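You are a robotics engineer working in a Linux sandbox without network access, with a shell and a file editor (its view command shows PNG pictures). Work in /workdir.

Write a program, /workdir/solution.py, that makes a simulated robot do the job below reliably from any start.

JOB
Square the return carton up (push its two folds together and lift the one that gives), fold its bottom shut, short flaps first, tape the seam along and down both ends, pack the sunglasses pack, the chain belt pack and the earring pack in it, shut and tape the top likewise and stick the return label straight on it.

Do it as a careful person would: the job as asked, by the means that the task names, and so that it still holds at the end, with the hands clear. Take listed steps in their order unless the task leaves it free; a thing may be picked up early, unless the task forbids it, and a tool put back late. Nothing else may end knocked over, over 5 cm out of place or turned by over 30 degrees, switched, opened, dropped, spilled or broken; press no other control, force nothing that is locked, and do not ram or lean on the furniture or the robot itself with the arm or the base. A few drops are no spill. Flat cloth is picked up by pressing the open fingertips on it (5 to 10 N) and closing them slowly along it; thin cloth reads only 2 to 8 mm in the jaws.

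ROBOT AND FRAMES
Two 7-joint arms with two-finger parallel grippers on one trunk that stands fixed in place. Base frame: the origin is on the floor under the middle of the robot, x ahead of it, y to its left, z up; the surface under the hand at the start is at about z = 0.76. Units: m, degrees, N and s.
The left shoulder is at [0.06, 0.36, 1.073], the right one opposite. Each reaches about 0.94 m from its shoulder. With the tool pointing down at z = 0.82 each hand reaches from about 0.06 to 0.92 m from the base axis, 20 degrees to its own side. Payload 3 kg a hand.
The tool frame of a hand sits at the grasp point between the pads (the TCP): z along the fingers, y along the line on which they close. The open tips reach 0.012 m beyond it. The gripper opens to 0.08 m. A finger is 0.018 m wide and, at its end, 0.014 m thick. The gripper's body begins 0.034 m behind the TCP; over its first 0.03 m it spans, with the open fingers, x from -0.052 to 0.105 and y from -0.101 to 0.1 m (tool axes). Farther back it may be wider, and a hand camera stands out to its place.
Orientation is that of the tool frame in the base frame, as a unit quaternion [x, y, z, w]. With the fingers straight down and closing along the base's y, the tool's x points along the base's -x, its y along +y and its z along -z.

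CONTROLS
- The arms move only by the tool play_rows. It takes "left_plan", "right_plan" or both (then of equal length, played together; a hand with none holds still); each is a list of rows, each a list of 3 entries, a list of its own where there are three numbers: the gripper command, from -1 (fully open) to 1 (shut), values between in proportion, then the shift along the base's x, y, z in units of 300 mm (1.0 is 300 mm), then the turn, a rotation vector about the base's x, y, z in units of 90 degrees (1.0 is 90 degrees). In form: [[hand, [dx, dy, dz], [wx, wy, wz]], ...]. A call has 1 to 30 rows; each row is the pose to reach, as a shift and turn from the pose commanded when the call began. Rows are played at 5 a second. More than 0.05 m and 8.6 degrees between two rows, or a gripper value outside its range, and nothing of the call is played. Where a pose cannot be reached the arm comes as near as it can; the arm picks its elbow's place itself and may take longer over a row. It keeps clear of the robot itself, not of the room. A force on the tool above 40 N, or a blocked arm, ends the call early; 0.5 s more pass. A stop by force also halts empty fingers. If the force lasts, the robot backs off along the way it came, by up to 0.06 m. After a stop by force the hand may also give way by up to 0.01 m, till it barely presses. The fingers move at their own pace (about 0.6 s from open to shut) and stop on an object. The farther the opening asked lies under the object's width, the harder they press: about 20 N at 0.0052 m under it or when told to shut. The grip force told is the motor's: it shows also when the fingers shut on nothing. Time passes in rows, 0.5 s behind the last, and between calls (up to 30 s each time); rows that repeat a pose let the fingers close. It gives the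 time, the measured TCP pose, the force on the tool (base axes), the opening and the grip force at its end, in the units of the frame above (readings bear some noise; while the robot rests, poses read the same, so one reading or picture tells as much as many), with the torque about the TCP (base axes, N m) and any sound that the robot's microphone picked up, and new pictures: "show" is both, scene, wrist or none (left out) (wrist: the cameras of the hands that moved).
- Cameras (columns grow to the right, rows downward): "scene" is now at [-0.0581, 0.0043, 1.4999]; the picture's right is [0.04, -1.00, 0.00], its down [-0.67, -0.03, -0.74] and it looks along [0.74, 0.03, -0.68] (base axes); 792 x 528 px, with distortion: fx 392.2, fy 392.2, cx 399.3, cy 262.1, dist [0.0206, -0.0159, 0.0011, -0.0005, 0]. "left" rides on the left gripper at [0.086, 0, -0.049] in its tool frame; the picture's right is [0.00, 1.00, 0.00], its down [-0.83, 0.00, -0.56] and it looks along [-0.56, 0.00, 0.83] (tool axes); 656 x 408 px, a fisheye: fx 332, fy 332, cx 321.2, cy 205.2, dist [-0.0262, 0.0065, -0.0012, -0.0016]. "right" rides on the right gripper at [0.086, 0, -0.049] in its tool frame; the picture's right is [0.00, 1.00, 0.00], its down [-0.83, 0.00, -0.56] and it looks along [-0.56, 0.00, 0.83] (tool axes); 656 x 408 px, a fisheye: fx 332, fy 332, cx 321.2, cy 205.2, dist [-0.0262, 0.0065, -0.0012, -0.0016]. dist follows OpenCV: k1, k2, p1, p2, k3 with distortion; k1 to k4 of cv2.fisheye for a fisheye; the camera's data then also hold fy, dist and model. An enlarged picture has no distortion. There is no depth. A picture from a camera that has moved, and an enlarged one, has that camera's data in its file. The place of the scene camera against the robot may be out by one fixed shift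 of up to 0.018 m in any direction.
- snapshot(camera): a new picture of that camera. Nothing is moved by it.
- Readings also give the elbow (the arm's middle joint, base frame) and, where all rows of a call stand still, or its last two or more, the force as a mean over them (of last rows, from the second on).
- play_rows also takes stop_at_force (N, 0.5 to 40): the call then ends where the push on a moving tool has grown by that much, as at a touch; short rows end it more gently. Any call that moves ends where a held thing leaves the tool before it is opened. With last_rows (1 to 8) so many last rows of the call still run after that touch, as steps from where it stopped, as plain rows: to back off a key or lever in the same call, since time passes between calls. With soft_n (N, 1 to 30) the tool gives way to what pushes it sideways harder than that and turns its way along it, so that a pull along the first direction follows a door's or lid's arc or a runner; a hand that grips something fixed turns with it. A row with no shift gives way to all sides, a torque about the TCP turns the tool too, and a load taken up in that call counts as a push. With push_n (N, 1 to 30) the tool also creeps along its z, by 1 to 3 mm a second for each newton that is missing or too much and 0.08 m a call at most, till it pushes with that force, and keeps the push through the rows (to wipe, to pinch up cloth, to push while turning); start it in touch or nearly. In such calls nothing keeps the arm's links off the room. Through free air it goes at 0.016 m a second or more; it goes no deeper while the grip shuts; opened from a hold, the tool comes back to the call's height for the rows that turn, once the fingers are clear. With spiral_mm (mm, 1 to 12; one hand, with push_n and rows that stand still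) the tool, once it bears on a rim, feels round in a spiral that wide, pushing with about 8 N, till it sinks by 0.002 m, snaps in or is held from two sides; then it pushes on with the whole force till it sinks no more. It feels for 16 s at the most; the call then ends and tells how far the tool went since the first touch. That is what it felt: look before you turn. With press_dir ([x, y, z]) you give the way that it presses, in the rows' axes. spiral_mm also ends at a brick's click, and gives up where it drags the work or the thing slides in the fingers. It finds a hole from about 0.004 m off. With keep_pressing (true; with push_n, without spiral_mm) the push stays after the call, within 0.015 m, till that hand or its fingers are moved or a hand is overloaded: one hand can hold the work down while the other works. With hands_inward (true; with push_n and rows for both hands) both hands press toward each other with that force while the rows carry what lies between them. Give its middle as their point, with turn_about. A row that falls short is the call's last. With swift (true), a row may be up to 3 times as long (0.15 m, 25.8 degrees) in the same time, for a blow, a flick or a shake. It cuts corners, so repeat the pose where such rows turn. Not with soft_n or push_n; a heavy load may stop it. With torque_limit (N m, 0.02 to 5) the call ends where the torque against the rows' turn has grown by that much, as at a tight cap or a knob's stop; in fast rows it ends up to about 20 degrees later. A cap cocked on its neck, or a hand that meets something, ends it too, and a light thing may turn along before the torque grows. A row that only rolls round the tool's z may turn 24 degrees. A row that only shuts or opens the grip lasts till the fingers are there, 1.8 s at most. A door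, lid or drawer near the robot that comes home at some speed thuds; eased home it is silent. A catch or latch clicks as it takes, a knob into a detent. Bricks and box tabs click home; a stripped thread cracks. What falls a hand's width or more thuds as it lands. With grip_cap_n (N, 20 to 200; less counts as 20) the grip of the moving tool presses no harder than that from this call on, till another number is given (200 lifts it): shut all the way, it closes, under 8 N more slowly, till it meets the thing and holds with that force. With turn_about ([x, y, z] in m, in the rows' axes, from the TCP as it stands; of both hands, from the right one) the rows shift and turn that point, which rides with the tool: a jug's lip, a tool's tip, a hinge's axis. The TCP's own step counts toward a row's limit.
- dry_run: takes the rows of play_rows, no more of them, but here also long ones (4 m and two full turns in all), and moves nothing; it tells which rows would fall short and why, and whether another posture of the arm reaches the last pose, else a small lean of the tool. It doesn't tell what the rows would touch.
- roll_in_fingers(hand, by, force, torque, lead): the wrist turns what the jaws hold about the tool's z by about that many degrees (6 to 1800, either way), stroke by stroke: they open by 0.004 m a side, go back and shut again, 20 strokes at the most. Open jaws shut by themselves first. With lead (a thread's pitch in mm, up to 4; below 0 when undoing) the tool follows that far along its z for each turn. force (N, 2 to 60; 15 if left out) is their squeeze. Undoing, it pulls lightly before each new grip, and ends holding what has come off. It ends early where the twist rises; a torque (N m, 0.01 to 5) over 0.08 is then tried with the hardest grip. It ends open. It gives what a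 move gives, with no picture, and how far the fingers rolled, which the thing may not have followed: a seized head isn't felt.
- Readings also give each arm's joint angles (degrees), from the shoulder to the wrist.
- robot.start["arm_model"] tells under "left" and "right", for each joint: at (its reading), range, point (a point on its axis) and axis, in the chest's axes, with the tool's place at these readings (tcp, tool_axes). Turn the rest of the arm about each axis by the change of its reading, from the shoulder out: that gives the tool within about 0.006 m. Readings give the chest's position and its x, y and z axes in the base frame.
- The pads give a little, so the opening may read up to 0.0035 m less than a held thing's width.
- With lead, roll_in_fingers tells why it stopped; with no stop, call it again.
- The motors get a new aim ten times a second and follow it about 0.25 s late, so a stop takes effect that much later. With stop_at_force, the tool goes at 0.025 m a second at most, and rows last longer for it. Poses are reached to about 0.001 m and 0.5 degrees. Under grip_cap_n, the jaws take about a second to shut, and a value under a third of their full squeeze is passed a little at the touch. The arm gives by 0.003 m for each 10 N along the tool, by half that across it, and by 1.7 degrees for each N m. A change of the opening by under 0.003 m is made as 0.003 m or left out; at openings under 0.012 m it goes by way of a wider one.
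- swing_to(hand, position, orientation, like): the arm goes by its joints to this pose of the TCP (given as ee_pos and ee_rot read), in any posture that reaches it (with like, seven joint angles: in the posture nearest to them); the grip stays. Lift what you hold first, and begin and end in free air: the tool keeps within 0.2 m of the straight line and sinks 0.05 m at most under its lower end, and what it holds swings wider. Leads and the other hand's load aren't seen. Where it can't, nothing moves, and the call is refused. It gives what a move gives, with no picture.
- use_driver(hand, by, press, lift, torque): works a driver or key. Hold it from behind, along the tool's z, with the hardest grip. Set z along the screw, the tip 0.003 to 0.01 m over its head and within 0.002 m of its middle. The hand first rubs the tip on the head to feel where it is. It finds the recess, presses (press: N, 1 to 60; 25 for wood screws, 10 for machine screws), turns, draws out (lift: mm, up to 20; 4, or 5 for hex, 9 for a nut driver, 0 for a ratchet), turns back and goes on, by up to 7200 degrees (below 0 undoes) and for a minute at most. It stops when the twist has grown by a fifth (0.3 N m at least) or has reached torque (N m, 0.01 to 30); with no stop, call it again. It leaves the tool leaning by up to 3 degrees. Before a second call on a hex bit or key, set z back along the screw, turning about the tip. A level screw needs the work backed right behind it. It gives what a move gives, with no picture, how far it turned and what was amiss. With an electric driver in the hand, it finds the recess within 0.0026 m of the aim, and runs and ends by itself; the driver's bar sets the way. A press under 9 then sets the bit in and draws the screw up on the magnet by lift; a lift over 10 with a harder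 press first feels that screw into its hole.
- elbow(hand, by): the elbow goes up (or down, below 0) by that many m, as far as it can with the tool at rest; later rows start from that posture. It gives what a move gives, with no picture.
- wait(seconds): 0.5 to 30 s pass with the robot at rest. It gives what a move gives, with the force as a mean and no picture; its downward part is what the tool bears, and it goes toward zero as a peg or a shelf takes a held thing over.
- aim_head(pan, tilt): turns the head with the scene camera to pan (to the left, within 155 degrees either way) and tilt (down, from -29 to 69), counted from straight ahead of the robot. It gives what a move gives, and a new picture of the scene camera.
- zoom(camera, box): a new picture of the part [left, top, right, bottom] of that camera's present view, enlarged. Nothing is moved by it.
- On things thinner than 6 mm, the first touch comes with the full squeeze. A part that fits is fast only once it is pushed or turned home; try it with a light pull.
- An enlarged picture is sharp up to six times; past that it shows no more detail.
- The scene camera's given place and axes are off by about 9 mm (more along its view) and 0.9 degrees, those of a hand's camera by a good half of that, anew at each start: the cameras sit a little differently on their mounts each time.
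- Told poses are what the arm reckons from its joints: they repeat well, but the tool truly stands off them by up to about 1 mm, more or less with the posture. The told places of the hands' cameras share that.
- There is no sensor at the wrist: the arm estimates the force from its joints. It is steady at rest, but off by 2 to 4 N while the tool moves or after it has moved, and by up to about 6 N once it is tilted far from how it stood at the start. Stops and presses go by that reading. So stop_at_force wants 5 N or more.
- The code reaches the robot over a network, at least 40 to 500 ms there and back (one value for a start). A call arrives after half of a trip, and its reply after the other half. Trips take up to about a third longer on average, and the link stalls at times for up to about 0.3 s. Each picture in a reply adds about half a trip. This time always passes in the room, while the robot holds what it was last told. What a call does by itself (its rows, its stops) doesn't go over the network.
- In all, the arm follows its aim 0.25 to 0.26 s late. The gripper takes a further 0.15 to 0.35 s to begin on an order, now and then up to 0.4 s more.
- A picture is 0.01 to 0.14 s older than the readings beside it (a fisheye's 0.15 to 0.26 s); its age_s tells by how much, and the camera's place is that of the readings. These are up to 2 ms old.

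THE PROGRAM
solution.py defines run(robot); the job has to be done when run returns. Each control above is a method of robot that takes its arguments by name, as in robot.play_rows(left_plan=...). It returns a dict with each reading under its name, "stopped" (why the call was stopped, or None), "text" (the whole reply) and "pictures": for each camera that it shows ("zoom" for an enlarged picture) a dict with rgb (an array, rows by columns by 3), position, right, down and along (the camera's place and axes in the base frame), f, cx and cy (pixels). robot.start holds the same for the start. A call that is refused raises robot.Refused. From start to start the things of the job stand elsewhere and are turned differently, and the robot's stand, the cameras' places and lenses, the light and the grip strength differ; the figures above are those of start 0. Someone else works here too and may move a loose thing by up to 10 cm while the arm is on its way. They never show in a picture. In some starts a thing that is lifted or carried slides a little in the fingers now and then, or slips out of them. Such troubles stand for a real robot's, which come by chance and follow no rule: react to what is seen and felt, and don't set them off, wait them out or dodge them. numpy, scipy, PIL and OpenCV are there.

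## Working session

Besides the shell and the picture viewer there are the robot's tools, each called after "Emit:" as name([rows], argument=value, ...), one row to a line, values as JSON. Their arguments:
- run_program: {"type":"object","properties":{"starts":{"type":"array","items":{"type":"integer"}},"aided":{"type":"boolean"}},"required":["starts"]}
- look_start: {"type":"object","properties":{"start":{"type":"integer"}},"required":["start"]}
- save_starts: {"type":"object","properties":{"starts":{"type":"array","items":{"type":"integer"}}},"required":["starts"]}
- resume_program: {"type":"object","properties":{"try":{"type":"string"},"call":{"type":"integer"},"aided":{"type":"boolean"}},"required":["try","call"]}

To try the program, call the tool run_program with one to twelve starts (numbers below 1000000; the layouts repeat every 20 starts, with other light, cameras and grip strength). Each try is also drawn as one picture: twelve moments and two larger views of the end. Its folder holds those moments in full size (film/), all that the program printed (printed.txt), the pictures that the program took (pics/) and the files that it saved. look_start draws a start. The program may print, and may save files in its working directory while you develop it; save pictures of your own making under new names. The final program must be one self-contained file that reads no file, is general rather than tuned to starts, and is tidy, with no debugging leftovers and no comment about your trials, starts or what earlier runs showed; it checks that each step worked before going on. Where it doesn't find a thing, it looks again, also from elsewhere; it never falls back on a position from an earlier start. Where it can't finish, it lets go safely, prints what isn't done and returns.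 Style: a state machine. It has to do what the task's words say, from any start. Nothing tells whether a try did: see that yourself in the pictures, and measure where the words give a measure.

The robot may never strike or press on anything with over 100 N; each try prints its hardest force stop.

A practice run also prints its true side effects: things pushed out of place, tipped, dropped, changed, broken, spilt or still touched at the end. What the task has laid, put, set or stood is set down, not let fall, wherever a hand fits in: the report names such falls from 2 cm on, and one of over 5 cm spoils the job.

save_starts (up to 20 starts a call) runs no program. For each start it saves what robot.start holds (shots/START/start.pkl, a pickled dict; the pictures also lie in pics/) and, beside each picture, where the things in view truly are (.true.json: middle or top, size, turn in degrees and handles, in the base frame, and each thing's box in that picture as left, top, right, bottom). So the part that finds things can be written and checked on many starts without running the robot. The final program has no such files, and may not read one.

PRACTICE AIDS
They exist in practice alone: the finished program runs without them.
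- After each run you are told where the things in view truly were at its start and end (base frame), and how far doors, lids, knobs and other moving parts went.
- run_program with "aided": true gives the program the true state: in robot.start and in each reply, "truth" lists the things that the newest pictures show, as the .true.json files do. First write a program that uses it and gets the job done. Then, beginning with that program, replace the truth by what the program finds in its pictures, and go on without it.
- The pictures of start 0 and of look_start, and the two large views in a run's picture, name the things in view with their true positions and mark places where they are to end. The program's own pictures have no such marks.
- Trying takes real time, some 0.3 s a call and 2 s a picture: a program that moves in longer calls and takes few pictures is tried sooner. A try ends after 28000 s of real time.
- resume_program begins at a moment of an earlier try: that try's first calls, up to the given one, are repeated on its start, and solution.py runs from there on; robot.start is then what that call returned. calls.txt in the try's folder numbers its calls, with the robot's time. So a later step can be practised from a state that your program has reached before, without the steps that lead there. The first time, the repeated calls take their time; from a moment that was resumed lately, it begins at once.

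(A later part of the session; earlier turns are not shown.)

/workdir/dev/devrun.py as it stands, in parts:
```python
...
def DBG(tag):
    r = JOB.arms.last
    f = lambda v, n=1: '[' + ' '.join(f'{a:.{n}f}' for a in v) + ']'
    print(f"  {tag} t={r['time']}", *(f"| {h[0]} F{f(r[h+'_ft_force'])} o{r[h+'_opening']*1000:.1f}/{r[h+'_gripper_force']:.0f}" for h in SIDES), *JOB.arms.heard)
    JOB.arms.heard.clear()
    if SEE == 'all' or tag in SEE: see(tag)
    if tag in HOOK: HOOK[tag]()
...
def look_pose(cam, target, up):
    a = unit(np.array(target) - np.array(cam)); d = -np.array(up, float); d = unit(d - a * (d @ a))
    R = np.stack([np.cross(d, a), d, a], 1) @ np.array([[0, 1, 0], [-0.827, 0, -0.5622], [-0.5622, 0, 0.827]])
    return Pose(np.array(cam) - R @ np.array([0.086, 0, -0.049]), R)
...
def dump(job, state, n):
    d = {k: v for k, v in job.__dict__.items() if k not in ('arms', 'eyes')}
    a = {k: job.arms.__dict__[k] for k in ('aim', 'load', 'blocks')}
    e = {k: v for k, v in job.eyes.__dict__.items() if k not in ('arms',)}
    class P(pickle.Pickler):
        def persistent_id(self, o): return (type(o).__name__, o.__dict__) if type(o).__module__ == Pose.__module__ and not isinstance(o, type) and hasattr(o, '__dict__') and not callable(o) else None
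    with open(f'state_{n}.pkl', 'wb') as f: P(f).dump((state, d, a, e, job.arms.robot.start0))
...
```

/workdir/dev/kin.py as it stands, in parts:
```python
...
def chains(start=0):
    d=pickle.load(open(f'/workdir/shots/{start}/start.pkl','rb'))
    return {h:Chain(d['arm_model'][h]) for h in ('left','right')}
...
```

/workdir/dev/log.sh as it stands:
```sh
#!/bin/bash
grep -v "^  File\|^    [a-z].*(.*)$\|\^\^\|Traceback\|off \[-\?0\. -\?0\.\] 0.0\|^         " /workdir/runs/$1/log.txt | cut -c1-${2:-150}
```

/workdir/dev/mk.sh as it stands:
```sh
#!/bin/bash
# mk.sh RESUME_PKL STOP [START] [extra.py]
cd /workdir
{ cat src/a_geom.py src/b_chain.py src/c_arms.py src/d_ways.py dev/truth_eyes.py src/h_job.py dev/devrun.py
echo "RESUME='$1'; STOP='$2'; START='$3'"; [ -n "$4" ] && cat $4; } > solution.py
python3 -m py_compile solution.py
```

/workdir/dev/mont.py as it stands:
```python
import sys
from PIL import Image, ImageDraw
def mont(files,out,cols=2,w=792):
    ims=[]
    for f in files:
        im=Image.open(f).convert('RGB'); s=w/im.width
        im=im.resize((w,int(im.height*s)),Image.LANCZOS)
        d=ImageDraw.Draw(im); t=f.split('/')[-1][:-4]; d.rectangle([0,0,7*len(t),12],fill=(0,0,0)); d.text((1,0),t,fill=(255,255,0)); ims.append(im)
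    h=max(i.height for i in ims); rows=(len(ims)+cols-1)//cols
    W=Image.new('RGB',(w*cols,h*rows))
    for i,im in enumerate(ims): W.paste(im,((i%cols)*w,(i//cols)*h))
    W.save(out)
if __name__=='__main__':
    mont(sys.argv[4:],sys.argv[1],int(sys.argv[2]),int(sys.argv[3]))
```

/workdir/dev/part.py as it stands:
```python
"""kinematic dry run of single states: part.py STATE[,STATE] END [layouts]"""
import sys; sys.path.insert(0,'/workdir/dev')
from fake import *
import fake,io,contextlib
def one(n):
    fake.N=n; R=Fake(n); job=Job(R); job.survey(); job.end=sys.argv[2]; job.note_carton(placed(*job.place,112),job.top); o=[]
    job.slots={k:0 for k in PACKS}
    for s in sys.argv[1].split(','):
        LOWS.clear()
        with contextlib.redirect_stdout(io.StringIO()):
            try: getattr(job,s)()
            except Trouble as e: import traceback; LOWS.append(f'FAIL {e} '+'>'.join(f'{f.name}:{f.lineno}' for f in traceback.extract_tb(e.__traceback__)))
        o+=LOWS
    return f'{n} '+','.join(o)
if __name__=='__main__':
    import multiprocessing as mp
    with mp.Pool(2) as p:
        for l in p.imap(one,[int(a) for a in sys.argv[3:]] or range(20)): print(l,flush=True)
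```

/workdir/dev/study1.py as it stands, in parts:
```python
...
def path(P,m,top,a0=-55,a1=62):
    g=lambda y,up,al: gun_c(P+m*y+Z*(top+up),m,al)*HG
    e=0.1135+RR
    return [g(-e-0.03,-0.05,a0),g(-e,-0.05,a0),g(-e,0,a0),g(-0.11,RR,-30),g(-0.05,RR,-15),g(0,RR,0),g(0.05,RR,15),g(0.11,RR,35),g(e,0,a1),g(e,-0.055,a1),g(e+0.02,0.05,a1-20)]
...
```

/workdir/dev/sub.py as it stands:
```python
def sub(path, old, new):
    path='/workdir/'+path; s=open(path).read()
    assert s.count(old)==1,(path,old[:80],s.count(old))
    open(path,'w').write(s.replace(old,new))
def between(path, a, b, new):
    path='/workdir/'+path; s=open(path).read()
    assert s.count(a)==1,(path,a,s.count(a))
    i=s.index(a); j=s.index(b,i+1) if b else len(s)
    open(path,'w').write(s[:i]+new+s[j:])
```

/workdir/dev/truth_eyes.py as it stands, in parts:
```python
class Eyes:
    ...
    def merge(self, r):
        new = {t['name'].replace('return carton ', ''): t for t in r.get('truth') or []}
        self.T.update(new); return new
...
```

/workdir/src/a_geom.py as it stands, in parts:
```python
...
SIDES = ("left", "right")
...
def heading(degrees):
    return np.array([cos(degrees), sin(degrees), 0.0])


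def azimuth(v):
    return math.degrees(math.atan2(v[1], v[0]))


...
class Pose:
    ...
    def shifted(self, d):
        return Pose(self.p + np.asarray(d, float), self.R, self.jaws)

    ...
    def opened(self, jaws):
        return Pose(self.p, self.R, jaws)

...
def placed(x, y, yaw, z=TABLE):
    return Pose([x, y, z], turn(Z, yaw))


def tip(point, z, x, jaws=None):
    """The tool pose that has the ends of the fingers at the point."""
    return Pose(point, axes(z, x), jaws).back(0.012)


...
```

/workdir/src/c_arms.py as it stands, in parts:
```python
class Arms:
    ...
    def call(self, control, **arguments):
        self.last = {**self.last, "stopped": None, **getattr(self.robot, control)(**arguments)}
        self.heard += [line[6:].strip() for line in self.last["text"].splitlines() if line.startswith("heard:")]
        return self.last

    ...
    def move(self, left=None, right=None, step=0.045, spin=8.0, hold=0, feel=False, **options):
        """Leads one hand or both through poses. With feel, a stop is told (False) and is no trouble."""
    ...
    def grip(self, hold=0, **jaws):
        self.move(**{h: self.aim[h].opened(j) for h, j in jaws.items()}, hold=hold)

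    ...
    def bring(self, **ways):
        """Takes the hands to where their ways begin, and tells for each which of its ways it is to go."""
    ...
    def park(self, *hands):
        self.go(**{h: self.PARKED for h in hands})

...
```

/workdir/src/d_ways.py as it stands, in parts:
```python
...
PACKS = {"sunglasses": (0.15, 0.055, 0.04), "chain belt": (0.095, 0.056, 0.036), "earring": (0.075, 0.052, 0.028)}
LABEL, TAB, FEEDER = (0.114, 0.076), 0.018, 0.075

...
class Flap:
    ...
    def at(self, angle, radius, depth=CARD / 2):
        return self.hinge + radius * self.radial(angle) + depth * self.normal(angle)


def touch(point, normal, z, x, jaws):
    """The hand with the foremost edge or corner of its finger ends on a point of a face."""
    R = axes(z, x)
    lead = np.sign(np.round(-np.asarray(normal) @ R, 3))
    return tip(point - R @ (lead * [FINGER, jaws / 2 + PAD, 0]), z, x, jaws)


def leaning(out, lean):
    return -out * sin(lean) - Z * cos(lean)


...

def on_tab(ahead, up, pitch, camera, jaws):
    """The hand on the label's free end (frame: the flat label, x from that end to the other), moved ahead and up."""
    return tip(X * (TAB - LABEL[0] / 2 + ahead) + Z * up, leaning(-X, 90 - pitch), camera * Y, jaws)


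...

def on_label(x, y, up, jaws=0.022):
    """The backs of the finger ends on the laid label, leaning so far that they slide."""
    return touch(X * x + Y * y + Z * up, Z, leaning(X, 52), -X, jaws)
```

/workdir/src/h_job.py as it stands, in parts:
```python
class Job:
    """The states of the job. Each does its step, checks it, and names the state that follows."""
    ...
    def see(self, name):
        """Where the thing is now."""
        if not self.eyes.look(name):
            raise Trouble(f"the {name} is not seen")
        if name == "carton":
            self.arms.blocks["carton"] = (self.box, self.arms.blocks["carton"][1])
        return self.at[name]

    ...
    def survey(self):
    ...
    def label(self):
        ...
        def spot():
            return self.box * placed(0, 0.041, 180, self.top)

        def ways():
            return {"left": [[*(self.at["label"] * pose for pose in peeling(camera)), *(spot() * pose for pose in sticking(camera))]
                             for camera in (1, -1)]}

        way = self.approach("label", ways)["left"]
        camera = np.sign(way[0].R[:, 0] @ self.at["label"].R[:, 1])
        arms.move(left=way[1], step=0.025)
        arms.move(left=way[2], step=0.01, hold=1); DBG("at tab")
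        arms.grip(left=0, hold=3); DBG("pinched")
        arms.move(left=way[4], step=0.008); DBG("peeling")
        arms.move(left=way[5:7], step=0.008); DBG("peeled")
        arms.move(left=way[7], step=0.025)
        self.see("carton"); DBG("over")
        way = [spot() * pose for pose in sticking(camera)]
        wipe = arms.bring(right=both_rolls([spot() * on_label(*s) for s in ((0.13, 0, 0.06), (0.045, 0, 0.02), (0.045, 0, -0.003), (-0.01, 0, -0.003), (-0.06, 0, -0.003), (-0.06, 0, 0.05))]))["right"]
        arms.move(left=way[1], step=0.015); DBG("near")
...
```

```bash
cd /workdir; dev/log.sh 054_start17 230; python3 dev/mont.py /tmp/m.png 6 260 runs/054_start17/see_*.png
```

```text
== label call 516 t=834.6 rt=1803
  at tab t=853.3 | l F[-0.1 2.1 0.1] o40.0/0 | r F[-0.1 -0.1 1.4] o50.0/0
      left {'centre': [0.741, 0.142, 0.835], 'size': [0.076, 0.114, 0.0], 'yaw': -80.0, 'tilt': 0, 'foot_top_z': [0.834, 0.836]} tcp [0.693 0.134 0.842]
      scene {'centre': [0.741, 0.142, 0.835], 'size': [0.076, 0.114, 0.0], 'yaw': -80.0, 'tilt': 0, 'foot_top_z': [0.834, 0.836]} tcp [0.693 0.134 0.842]
  pinched t=856.5 | l F[-2.8 5.4 17.8] o2.2/27 | r F[-0.1 -1.1 1.3] o50.0/0
      left {'centre': [0.743, 0.142, 0.843], 'size': [0.076, 0.114, 0.0], 'yaw': -80.0, 'tilt': 0, 'foot_top_z': [0.835, 0.851]} tcp [0.692 0.133 0.849]
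      scene {'centre': [0.743, 0.142, 0.843], 'size': [0.076, 0.114, 0.0], 'yaw': -80.0, 'tilt': 0, 'foot_top_z': [0.835, 0.851]} tcp [0.692 0.133 0.849]
  peeling t=860.1 | l F[1.1 1.8 1.6] o0.3/27 | r F[0.2 -1.5 0.8] o50.0/0
      left {'centre': [0.747, 0.142, 0.853], 'size': [0.076, 0.114, 0.0], 'yaw': -80.0, 'tilt': 16, 'foot_top_z': [0.835, 0.871]} tcp [0.7   0.134 0.868]
      scene {'centre': [0.747, 0.142, 0.853], 'size': [0.076, 0.114, 0.0], 'yaw': -80.0, 'tilt': 16, 'foot_top_z': [0.835, 0.871]} tcp [0.7   0.134 0.868]
  peeled t=865.6 | l F[0.6 2.5 0.5] o0.3/27 | r F[0.3 -0.2 0.7] o50.0/0
      left {'centre': [0.762, 0.147, 0.95], 'size': [0.076, 0.114, 0.0], 'yaw': -80.0, 'tilt': 59, 'foot_top_z': [0.902, 0.997]} tcp [0.734 0.142 0.994]
      scene {'centre': [0.762, 0.147, 0.95], 'size': [0.076, 0.114, 0.0], 'yaw': -80.0, 'tilt': 59, 'foot_top_z': [0.902, 0.997]} tcp [0.734 0.142 0.994]
    see carton [ 0.605 -0.226] 107 tilt 90 off [-0.  0.] -1.0 z 0.812 Bb=90 Bt=90 Fb=90 Ft=90 LW=90 Lb=90 Lt=90 Rb=90 Rt=90
  over t=870.9 | l F[1.6 2.7 1.4] o0.3/27 | r F[1.5 -0.7 0.9] o50.0/0
  near t=878.9 | l F[0.9 0.1 1.8] o0.3/27 | r F[0.8 0.2 -0.7] o21.9/0
      left {'centre': [0.571, -0.255, 0.911], 'size': [0.076, 0.114, 0.0], 'yaw': -163.0, 'tilt': 56, 'foot_top_z': [0.865, 0.957]} tcp [ 0.562 -0.225  0.953]
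      scene {'centre': [0.571, -0.254, 0.911], 'size': [0.076, 0.114, 0.0], 'yaw': -163.0, 'tilt': 56, 'foot_top_z': [0.865, 0.957]} tcp [ 0.562 -0.225  0.953]
  bent t=882.7 | l F[2.6 1.0 1.2] o0.3/27 | r F[0.8 0.3 -0.7] o21.9/0
      left {'centre': [0.569, -0.247, 0.891], 'size': [0.076, 0.114, 0.0], 'yaw': -163.0, 'tilt': 27, 'foot_top_z': [0.864, 0.918]} tcp [ 0.556 -0.204  0.914]
      scene {'centre': [0.569, -0.247, 0.891], 'size': [0.076, 0.114, 0.0], 'yaw': -163.0, 'tilt': 27, 'foot_top_z': [0.864, 0.918]} tcp [ 0.556 -0.204  0.914]
  down t=885.6 | l F[4.1 -2.7 9.4] o0.3/27 | r F[0.3 0.6 -1.2] o21.9/0
      left {'centre': [0.567, -0.242, 0.879], 'size': [0.076, 0.114, 0.0], 'yaw': -163.0, 'tilt': 0, 'foot_top_z': [0.865, 0.894]} tcp [ 0.553 -0.197  0.89 ]
      scene {'centre': [0.567, -0.242, 0.879], 'size': [0.076, 0.114, 0.0], 'yaw': -163.0, 'tilt': 0, 'foot_top_z': [0.865, 0.894]} tcp [ 0.553 -0.197  0.89 ]
  pressed t=890.2 | l F[3.8 -2.5 9.5] o0.3/26 | r F[-1.0 0.5 10.0] o21.9/0
      left {'centre': [0.567, -0.242, 0.879], 'size': [0.076, 0.114, 0.0], 'yaw': -163.0, 'tilt': 0, 'foot_top_z': [0.865, 0.894]} tcp [ 0.553 -0.197  0.89 ]
      scene {'centre': [0.567, -0.242, 0.879], 'size': [0.076, 0.114, 0.0], 'yaw': -163.0, 'tilt': 0, 'foot_top_z': [0.865, 0.894]} tcp [ 0.553 -0.197  0.89 ]
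  opened t=892.9 | l F[2.3 1.8 1.6] o16.5/0 | r F[-0.9 0.6 10.0] o21.9/0
      left {'centre': [0.566, -0.239, 0.877], 'size': [0.076, 0.114, 0.0], 'yaw': -163.0, 'tilt': 0, 'foot_top_z': [0.865, 0.89]} tcp [ 0.553 -0.196  0.894]
      scene {'centre': [0.566, -0.239, 0.877], 'size': [0.076, 0.114, 0.0], 'yaw': -163.0, 'tilt': 0, 'foot_top_z': [0.865, 0.89]} tcp [ 0.553 -0.196  0.894]
  left t=896.9 | l F[0.9 1.9 0.8] o16.5/0 | r F[-2.2 -0.6 10.8] o21.9/0
      right {'centre': [0.565, -0.234, 0.865], 'size': [0.076, 0.114, 0.0], 'yaw': -163.0, 'tilt': 0, 'foot_top_z': [0.865, 0.865]} tcp [ 0.538 -0.148  0.899]
      scene {'centre': [0.565, -0.234, 0.865], 'size': [0.076, 0.114, 0.0], 'yaw': -163.0, 'tilt': 0, 'foot_top_z': [0.865, 0.865]} tcp [ 0.538 -0.148  0.899]
  wiped t=902.9 | l F[1.8 1.4 1.5] o16.5/0 | r F[-1.4 -5.7 10.1] o21.9/0
      right {'centre': [0.546, -0.17, 0.865], 'size': [0.076, 0.114, 0.0], 'yaw': -164.0, 'tilt': 0, 'foot_top_z': [0.865, 0.865]} tcp [ 0.509 -0.053  0.979]
      scene {'centre': [0.546, -0.17, 0.865], 'size': [0.076, 0.114, 0.0], 'yaw': -164.0, 'tilt': 0, 'foot_top_z': [0.865, 0.865]} tcp [ 0.509 -0.053  0.979]
  end t=915.4 | l F[1.7 2.3 1.1] o16.5/0 | r F[1.2 -0.2 0.7] o21.9/0
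      right {'centre': [0.545, -0.166, 0.865], 'size': [0.076, 0.114, 0.0], 'yaw': -165.0, 'tilt': 0, 'foot_top_z': [0.865, 0.865]} tcp [0.467 0.432 1.27 ]
      scene {'centre': [0.545, -0.166, 0.865], 'size': [0.076, 0.114, 0.0], 'yaw': -165.0, 'tilt': 0, 'foot_top_z': [0.865, 0.865]} tcp [0.467 0.432 1.27 ]
```

View /tmp/m.png

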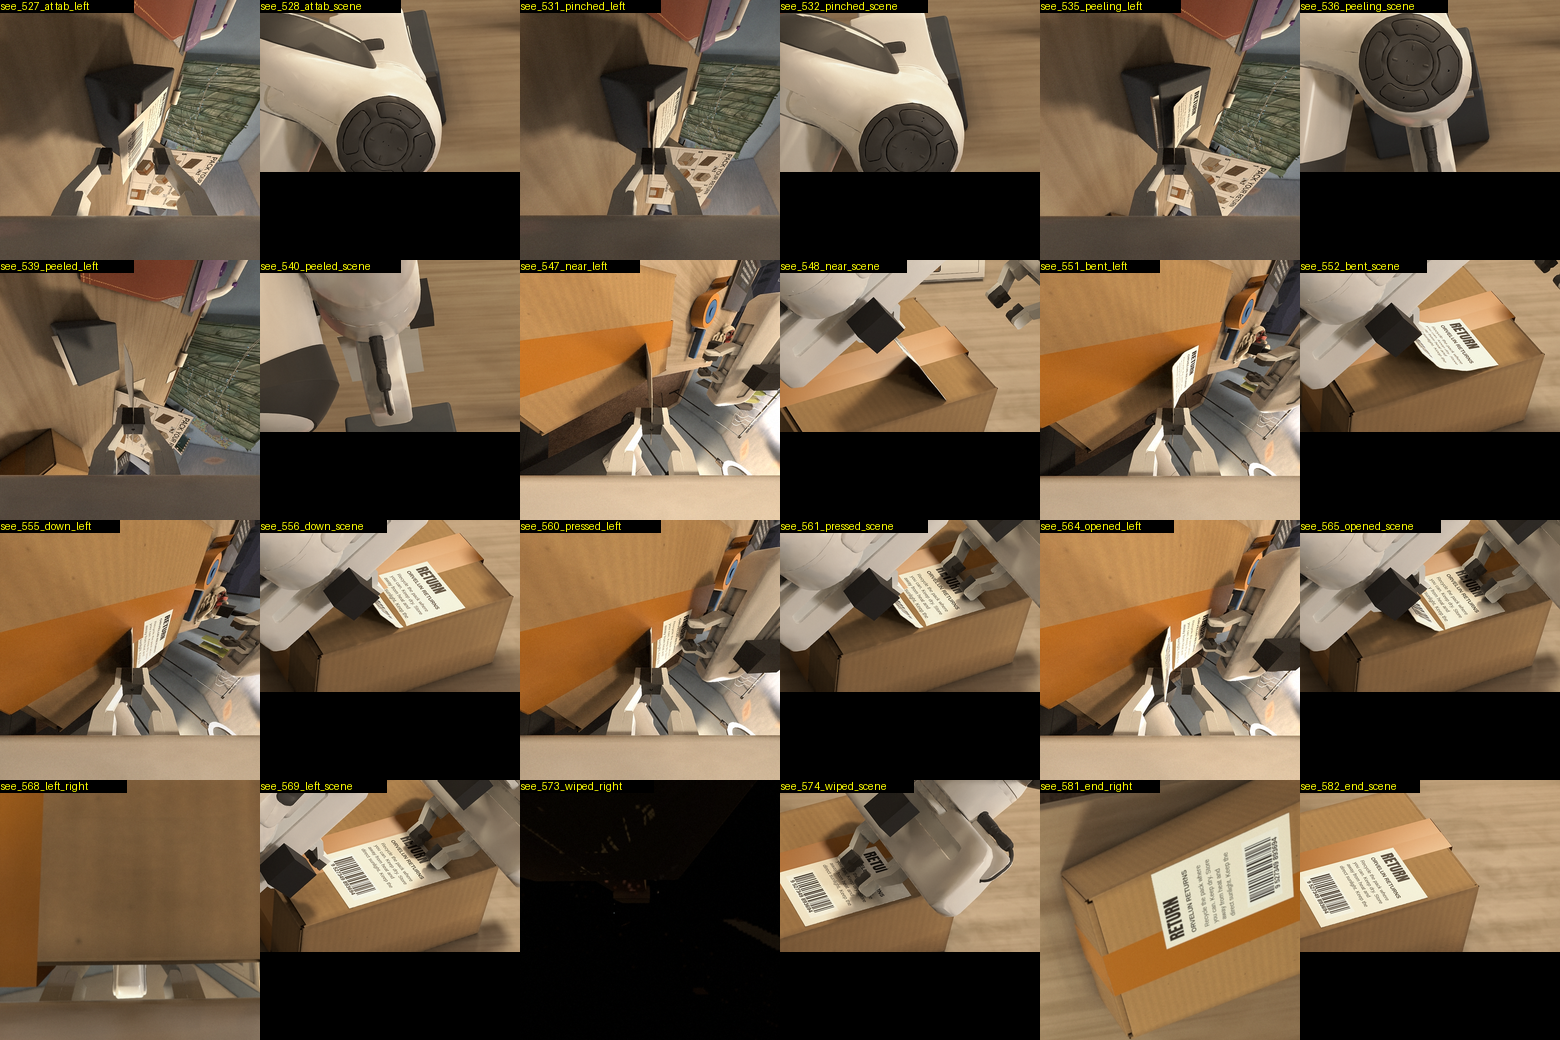

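```bash
cd /workdir
cat > /tmp/e.py <<'E'
import sys; sys.path.insert(0,'/workdir/dev')
from sub import *
between('src/d_ways.py','def on_tab','def on_label','''def on_tab(x, up, camera, jaws=0.0):
    """The hand on the label's free end (frame: the flat label, x from that end to the other), one finger above it."""
    return tip(X * x + Z * up, leaning(-X, 40), camera * Y, jaws)


def peeling(camera):
    """Round the end that stands over the feeder, and up till the label is off."""
    return [on_tab(-0.08, 0.07, camera, 0.04), on_tab(-0.06, -0.002, camera, 0.04), on_tab(-0.032, -0.002, camera, 0.04),
            on_tab(-0.032, 0.016, camera, 0.04), on_tab(-0.02, 0.046, camera), on_tab(-0.004, 0.076, camera), on_tab(0, 0.16, camera)]


def sticking(camera):
    """The label comes down on its far end and is rolled flat from there."""
    return [on_tab(x, up, camera) for x, up in ((-0.001, 0.13), (-0.001, 0.085), (-0.001, 0.074), (-0.023, 0.043), (-0.032, 0.018))]


''')
between('src/d_ways.py','def on_label',None,'''def smoothing():
    """The backs of the finger ends, leaning so far that they slide, hold the label's far end and then rub it down."""
    stations = ((0.13, 0.06, 0.022), (0.04, 0.02, 0.022), (0.04, -0.003, 0.022), (-0.05, -0.003, 0.022), (-0.05, 0.004, 0.046),
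                (-0.05, -0.003, 0.046), (0.05, -0.003, 0.046), (0.05, 0.004, 0), (0.05, -0.003, 0), (-0.05, -0.003, 0), (-0.04, 0.06, 0))
    return [touch(X * x + Z * up, Z, leaning(X, 52), -X, jaws) for x, up, jaws in stations]
''')
sub('src/d_ways.py','LABEL, TAB, FEEDER = (0.114, 0.076), 0.018, 0.075','LABEL, FEEDER = (0.114, 0.076), 0.075')
sub('src/h_job.py','placed(0, 0.041, 180, self.top)','placed(0, 0.039, 180, self.top)')
between('src/h_job.py','        arms.move(left=way[2], step=0.01, hold=1); DBG("at tab")',None,'''        arms.move(left=way[2:4], step=0.01, hold=1); DBG("at tab")
        arms.grip(left=0, hold=3); DBG("pinched")
        arms.move(left=way[4:7], step=0.01); DBG("peeled")
        arms.move(left=way[7], step=0.025)
        self.see("carton"); DBG("over")
        way = [spot() * pose for pose in sticking(camera)]
        wipe = arms.bring(right=[[spot() * pose for pose in smoothing()]])["right"]
        arms.move(left=way[1], step=0.015); DBG("near")
        arms.move(left=way[2:], step=0.006); DBG("down")
        arms.move(right=wipe[1], step=0.02)
        arms.move(right=wipe[2], step=0.006, hold=1); DBG("pressed")
        arms.move(left=way[4].shifted(Z * 0.004).opened(0.014), hold=3); DBG("opened")
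        arms.move(left=arms.aim["left"].shifted(spot().R @ [-0.05, 0, 0.005]), step=0.008); DBG("left")
        arms.move(left=arms.aim["left"].shifted(spot().R @ [-0.1, 0, 0.08]))
        arms.move(right=wipe[3:-1], step=0.008); DBG("wiped")
        arms.move(right=wipe[-1], step=0.02)
        arms.park(*SIDES); DBG("end")
        return None
''')
E
python3 /tmp/e.py; export OMP_NUM_THREADS=1; python3 dev/part.py label top | tr '\n' ';'
sed -i "s/for tag in ('at tab'.*/for tag in ('pinched', 'down', 'left', 'end'):/" dev/ex.py; dev/mk.sh /workdir/runs/053_start17/state_516.pkl "" "" dev/ex.py
```

```text
0 pressed -2arms,opened -2arms,left 1arms;1 pressed -2arms,opened -2arms,left 1arms;2 pressed -2arms,opened -2arms,left 1arms;3 pressed -2arms,opened -2arms,left 1arms,wiped 12l6,end 12l6;4 pressed -2arms,opened -2arms,left 1arms;5 pressed -2arms,opened -2arms,left 1arms;6 pressed -2arms,opened -2arms,left 1arms;7 pressed -2arms,opened -2arms,left 1arms;8 pressed -2arms,opened -2arms,left 1arms;9 pressed -2arms,opened -2arms,left 1arms;10 pressed -2arms,opened -2arms,left 1arms;11 pressed -2arms,opened -2arms,left 1arms;12 pressed -2arms,opened -2arms,left 1arms;13 pressed -2arms,opened -2arms,left 1arms;14 pressed -2arms,opened -2arms,left 1arms;15 pressed -2arms,opened -2arms,left 1arms;16 pressed -2arms,opened -2arms,left 1arms;17 pressed -2arms,opened -2arms,left 1arms;18 pressed -2arms,opened -2arms,left 1arms;19 pressed -2arms,opened -2arms,left 1arms;
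```

Emit:
resume_program(try="053_start17", call=516, aided=true)

```text
start 17: the program ran to its end; ended at 915 s after 47 calls; force stops 0; side effects: return hoops broken; picture: runs/055_start17/film.png
truly, at the start (base frame, m): return carton middle [0.674, -0.205, 0.762], turned -114.0 degrees; sunglasses pack middle [0.772, -0.005, 0.78], turned -78.0 degrees; return carton inside top [0.633, -0.187, 0.843], turned -114.0 degrees; chain belt pack middle [0.55, 0.022, 0.778], turned -93.0 degrees; earring pack middle [0.615, 0.15, 0.774], turned 40.0 degrees; return label middle [0.741, 0.142, 0.835], turned -80.0 degrees; return carton back wall middle [0.608, -0.351, 0.771], turned to 178.0 degrees (shut 90.0, open 0.0); label feeder middle [0.767, 0.146, 0.797], turned -80.0 degrees; return carton back bottom flap middle [0.524, -0.313, 0.771], turned to 0.0 degrees (shut 90.0, open 0.0); return carton back top flap middle [0.691, -0.388, 0.771], turned to 0.0 degrees (shut 90.0, open 0.0); return carton right bottom flap middle [0.516, -0.342, 0.765], turned to -0.0 degrees (shut 90.0, open 0.0); return carton left wall middle [0.686, -0.178, 0.768], turned to 2.0 degrees (shut 90.0, open 0.0); return carton front bottom flap middle [0.59, -0.167, 0.762], turned to 0.0 degrees (shut 90.0, open 0.0); return carton left bottom flap middle [0.606, -0.142, 0.768], turned to 0.0 degrees (shut 90.0, open 0.0); return carton front top flap middle [0.757, -0.243, 0.762], turned to 0.0 degrees (shut 90.0, open 0.0); return carton left top flap middle [0.766, -0.214, 0.768], turned to 0.0 degrees (shut 90.0, open 0.0)
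truly, at the end (base frame, m): return carton middle [0.683, -0.202, 0.812], turned -73.0 degrees; return label middle [0.568, -0.237, 0.865], turned -163.0 degrees
truly, parts that move: return carton back wall turns from 90 (shut) to 0 (open) degrees: 178 at the start, 90.2 to 178 on the way, 90.2 at the end; return carton back bottom flap turns from 90 (shut) to 0 (open) degrees: 0 at the start, 0 to 90 on the way, 90 at the end; return carton back top flap turns from 90 (shut) to 0 (open) degrees: 0 at the start, 0 to 90.2 on the way, 90.2 at the end; return carton right bottom flap turns from 90 (shut) to 0 (open) degrees: -0 at the start, -0 to -0 on the way, -0 at the end; return carton left wall turns from 90 (shut) to 0 (open) degrees: 2 at the start, 2 to 89.8 on the way, 89.8 at the end; return carton front bottom flap turns from 90 (shut) to 0 (open) degrees: 0 at the start, 0 to 90 on the way, 90 at the end; return carton left bottom flap turns from 90 (shut) to 0 (open) degrees: 0 at the start, 0 to 0 on the way, 0 at the end; return carton front top flap turns from 90 (shut) to 0 (open) degrees: 0 at the start, 0 to 90.2 on the way, 90.2 at the end
```

```bash
cd /workdir; dev/log.sh 055_start17 200; python3 dev/mont.py /tmp/m.png 4 300 runs/055_start17/see_*.png
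```

```text
== label call 516 t=834.6 rt=1
  at tab t=854.5 | l F[-0.1 3.4 2.1] o40.0/0 | r F[-0.1 0.4 1.3] o50.0/0
  pinched t=856.3 | l F[1.0 2.6 2.1] o0.3/27 | r F[-0.2 0.5 1.5] o50.0/0
      left {'centre': [0.747, 0.143, 0.85], 'size': [0.076, 0.114, 0.0], 'yaw': -80.0, 'tilt': 0, 'foot_top_z': [0.835, 0.865]} tcp [0.702 0.135 0.86 ]
      scene {'centre': [0.747, 0.143, 0.85], 'size': [0.076, 0.114, 0.0], 'yaw': -80.0, 'tilt': 0, 'foot_top_z': [0.835, 0.865]} tcp [0.702 0.135 0.86 ]
  peeled t=861.6 | l F[0.6 2.9 0.8] o0.3/27 | r F[1.4 0.2 1.0] o50.0/0
    see carton [ 0.605 -0.226] 107 tilt 90 off [-0.  0.] -1.0 z 0.812 Bb=90 Bt=90 Fb=90 Ft=90 LW=90 Lb=90 Lt=90 Rb=90 Rt=90
  over t=865.7 | l F[0.2 2.1 1.9] o0.3/27 | r F[-0.9 0.3 0.9] o50.0/0
  near t=878.3 | l F[1.7 0.9 1.5] o0.3/27 | r F[0.2 0.1 0.1] o21.9/0
  down t=881.8 | l F[0.9 1.1 1.7] o0.3/27 | r F[0.6 -0.7 0.2] o21.9/0
      left {'centre': [0.571, -0.244, 0.88], 'size': [0.076, 0.114, 0.0], 'yaw': -163.0, 'tilt': 3, 'foot_top_z': [0.864, 0.896]} tcp [ 0.556 -0.2    0.891]
      scene {'centre': [0.571, -0.244, 0.88], 'size': [0.076, 0.114, 0.0], 'yaw': -163.0, 'tilt': 3, 'foot_top_z': [0.864, 0.896]} tcp [ 0.556 -0.2    0.891]
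  pressed t=886.3 | l F[0.9 2.1 -2.0] o0.3/28 | r F[-1.2 -1.0 10.4] o21.9/0
  opened t=887.8 | l F[0.6 1.7 1.3] o14.3/0 | r F[-1.2 -0.8 10.5] o21.9/0
  left t=889.8 | l F[2.8 0.5 1.2] o14.3/0 | r F[-1.1 -0.7 10.1] o21.9/0
      right {'centre': [0.569, -0.238, 0.866], 'size': [0.076, 0.114, 0.0], 'yaw': -163.0, 'tilt': 4, 'foot_top_z': [0.864, 0.868]} tcp [ 0.541 -0.152  0.9  ]
      scene {'centre': [0.569, -0.238, 0.866], 'size': [0.076, 0.114, 0.0], 'yaw': -163.0, 'tilt': 4, 'foot_top_z': [0.864, 0.868]} tcp [ 0.541 -0.152  0.9  ]
  wiped t=902.1 | l F[1.9 0.7 1.8] o14.3/0 | r F[-1.3 -0.6 10.7] o0.0/19
  end t=913.9 | l F[0.3 1.6 0.7] o14.3/0 | r F[1.1 -1.6 2.1] o0.0/19
      right {'centre': [0.568, -0.237, 0.865], 'size': [0.076, 0.114, 0.0], 'yaw': -163.0, 'tilt': 0, 'foot_top_z': [0.865, 0.865]} tcp [0.467 0.432 1.27 ]
      scene {'centre': [0.568, -0.237, 0.865], 'size': [0.076, 0.114, 0.0], 'yaw': -163.0, 'tilt': 0, 'foot_top_z': [0.865, 0.865]} tcp [0.467 0.432 1.27 ]
```

View /tmp/m.png

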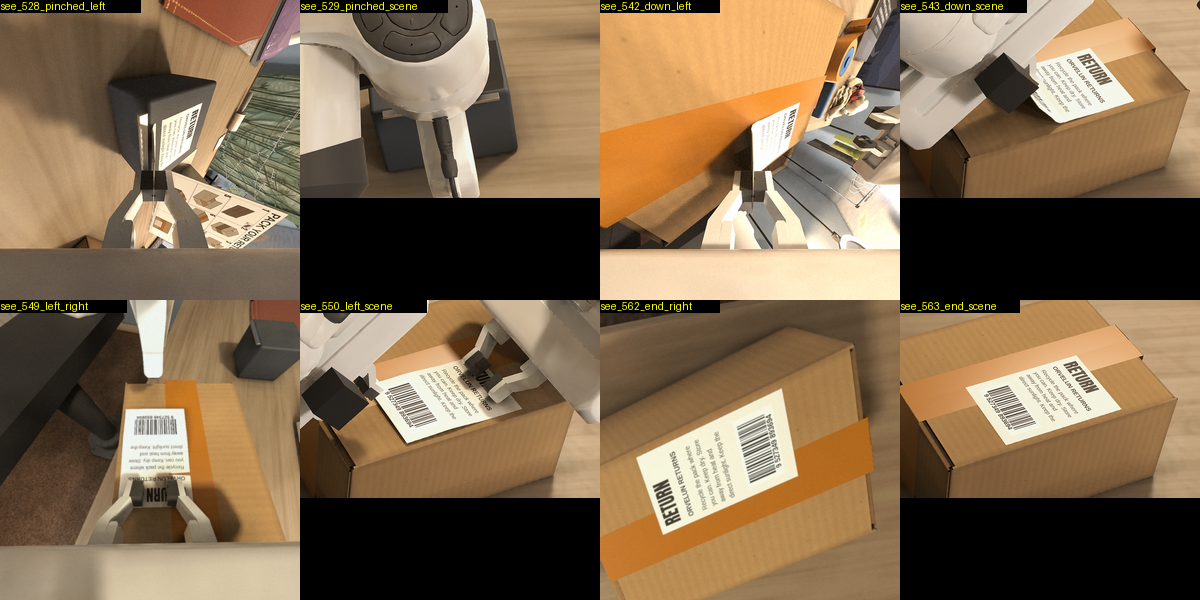

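```bash
cd /workdir
cat > /tmp/e.py <<'E'
import sys; sys.path.insert(0,'/workdir/dev')
from sub import *
sub('src/d_ways.py','(0.04, 0.02, 0.022), (0.04, -0.003, 0.022)','(0.047, 0.02, 0.022), (0.047, -0.003, 0.022)')
E
python3 /tmp/e.py; cat runs/053_start13/pics/$(ls runs/053_start13/pics | grep zoom.json | head -1) | tr -d ' \n'; echo; cat runs/053_start13/pics/$(ls runs/053_start13/pics | grep left.json | head -1) | tr -d ' \n'; echo; ls runs/053_start13/pics | head -12
cat > dev/ex.py <<'E'
RECORD = False
def exp(self):
    A = self.arms; self.survey(); f = self.at['flat carton'].p; out = []; truth = dict(self.eyes.T)
    def take(scene):
        pics = {}
        for c in SIDES:
            r = A.call('snapshot', camera=c); pics[c] = r['pictures'][c]; truth.update(self.eyes.merge(r))
        if scene:
            pics['full'] = A.call('snapshot', camera='scene')['pictures']['scene']; pic = A.robot.start0['scene']
            c = np.array([pic['right'], pic['down'], pic['along']]) @ (f - pic['position']); u, v = pic['cx'] + pic['f'] * c[0] / c[2], pic['cy'] + pic['f'] * c[1] / c[2]; s = 0.55 / c[2] * pic['f']
            r = A.call('zoom', camera='scene', box=[int(max(0, u - s)), int(max(0, v - s * .5)), int(min(792, u + s)), int(min(528, v + s * .5))]); pics['scene'] = r['pictures']['zoom']; truth.update(self.eyes.merge(r))
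        out.append((pics, {k: v for k, v in A.last.items() if k not in ('pictures', 'text', 'truth')}))
    take(True)
    for side in (-65, 65):
        ways = {}
        for h, off in zip(SIDES, (0.16, -0.12)):
            target = f + Y * off; a = azimuth(A.chains[h].shoulder - target) + side
            ways[h] = [[look_pose(target + 0.2 * heading(a) + 0.34 * Z, target, heading(a))]]
        A.bring(**ways); take(False)
    pickle.dump((out, truth, {k: A.robot.start[k] for k in ('arm_model', 'chest position')}), open('survey.pkl', 'wb'))
Job.exp = exp
E
dev/mk.sh "" "" exp dev/ex.py
```

```text
{"position":[-0.0659,0.0019,1.4883],"right":[0.0191,-0.9998,0.0],"down":[-0.7544,-0.0144,-0.6563],"along":[0.6561,0.0125,-0.7545],"f":1314.7,"cx":120.5,"cy":301.6,"age_s":0.108}
{"position":[0.3849,0.2398,1.0514],"right":[0.0027,1.0,0.0018],"down":[0.8261,-0.0033,0.5636],"along":[0.5636,-0.0,-0.8261],"f":332.0,"cx":321.2,"cy":205.2,"fy":332.0,"dist":[-0.0262,0.0065,-0.0012,-0.0016],"model":"fisheye","age_s":0.226}
000_left.json
000_left.png
000_right.json
000_right.png
000_scene.json
000_scene.png
003_scene.json
003_scene.png
004_scene.json
004_scene.png
005_left.json
005_left.png
```

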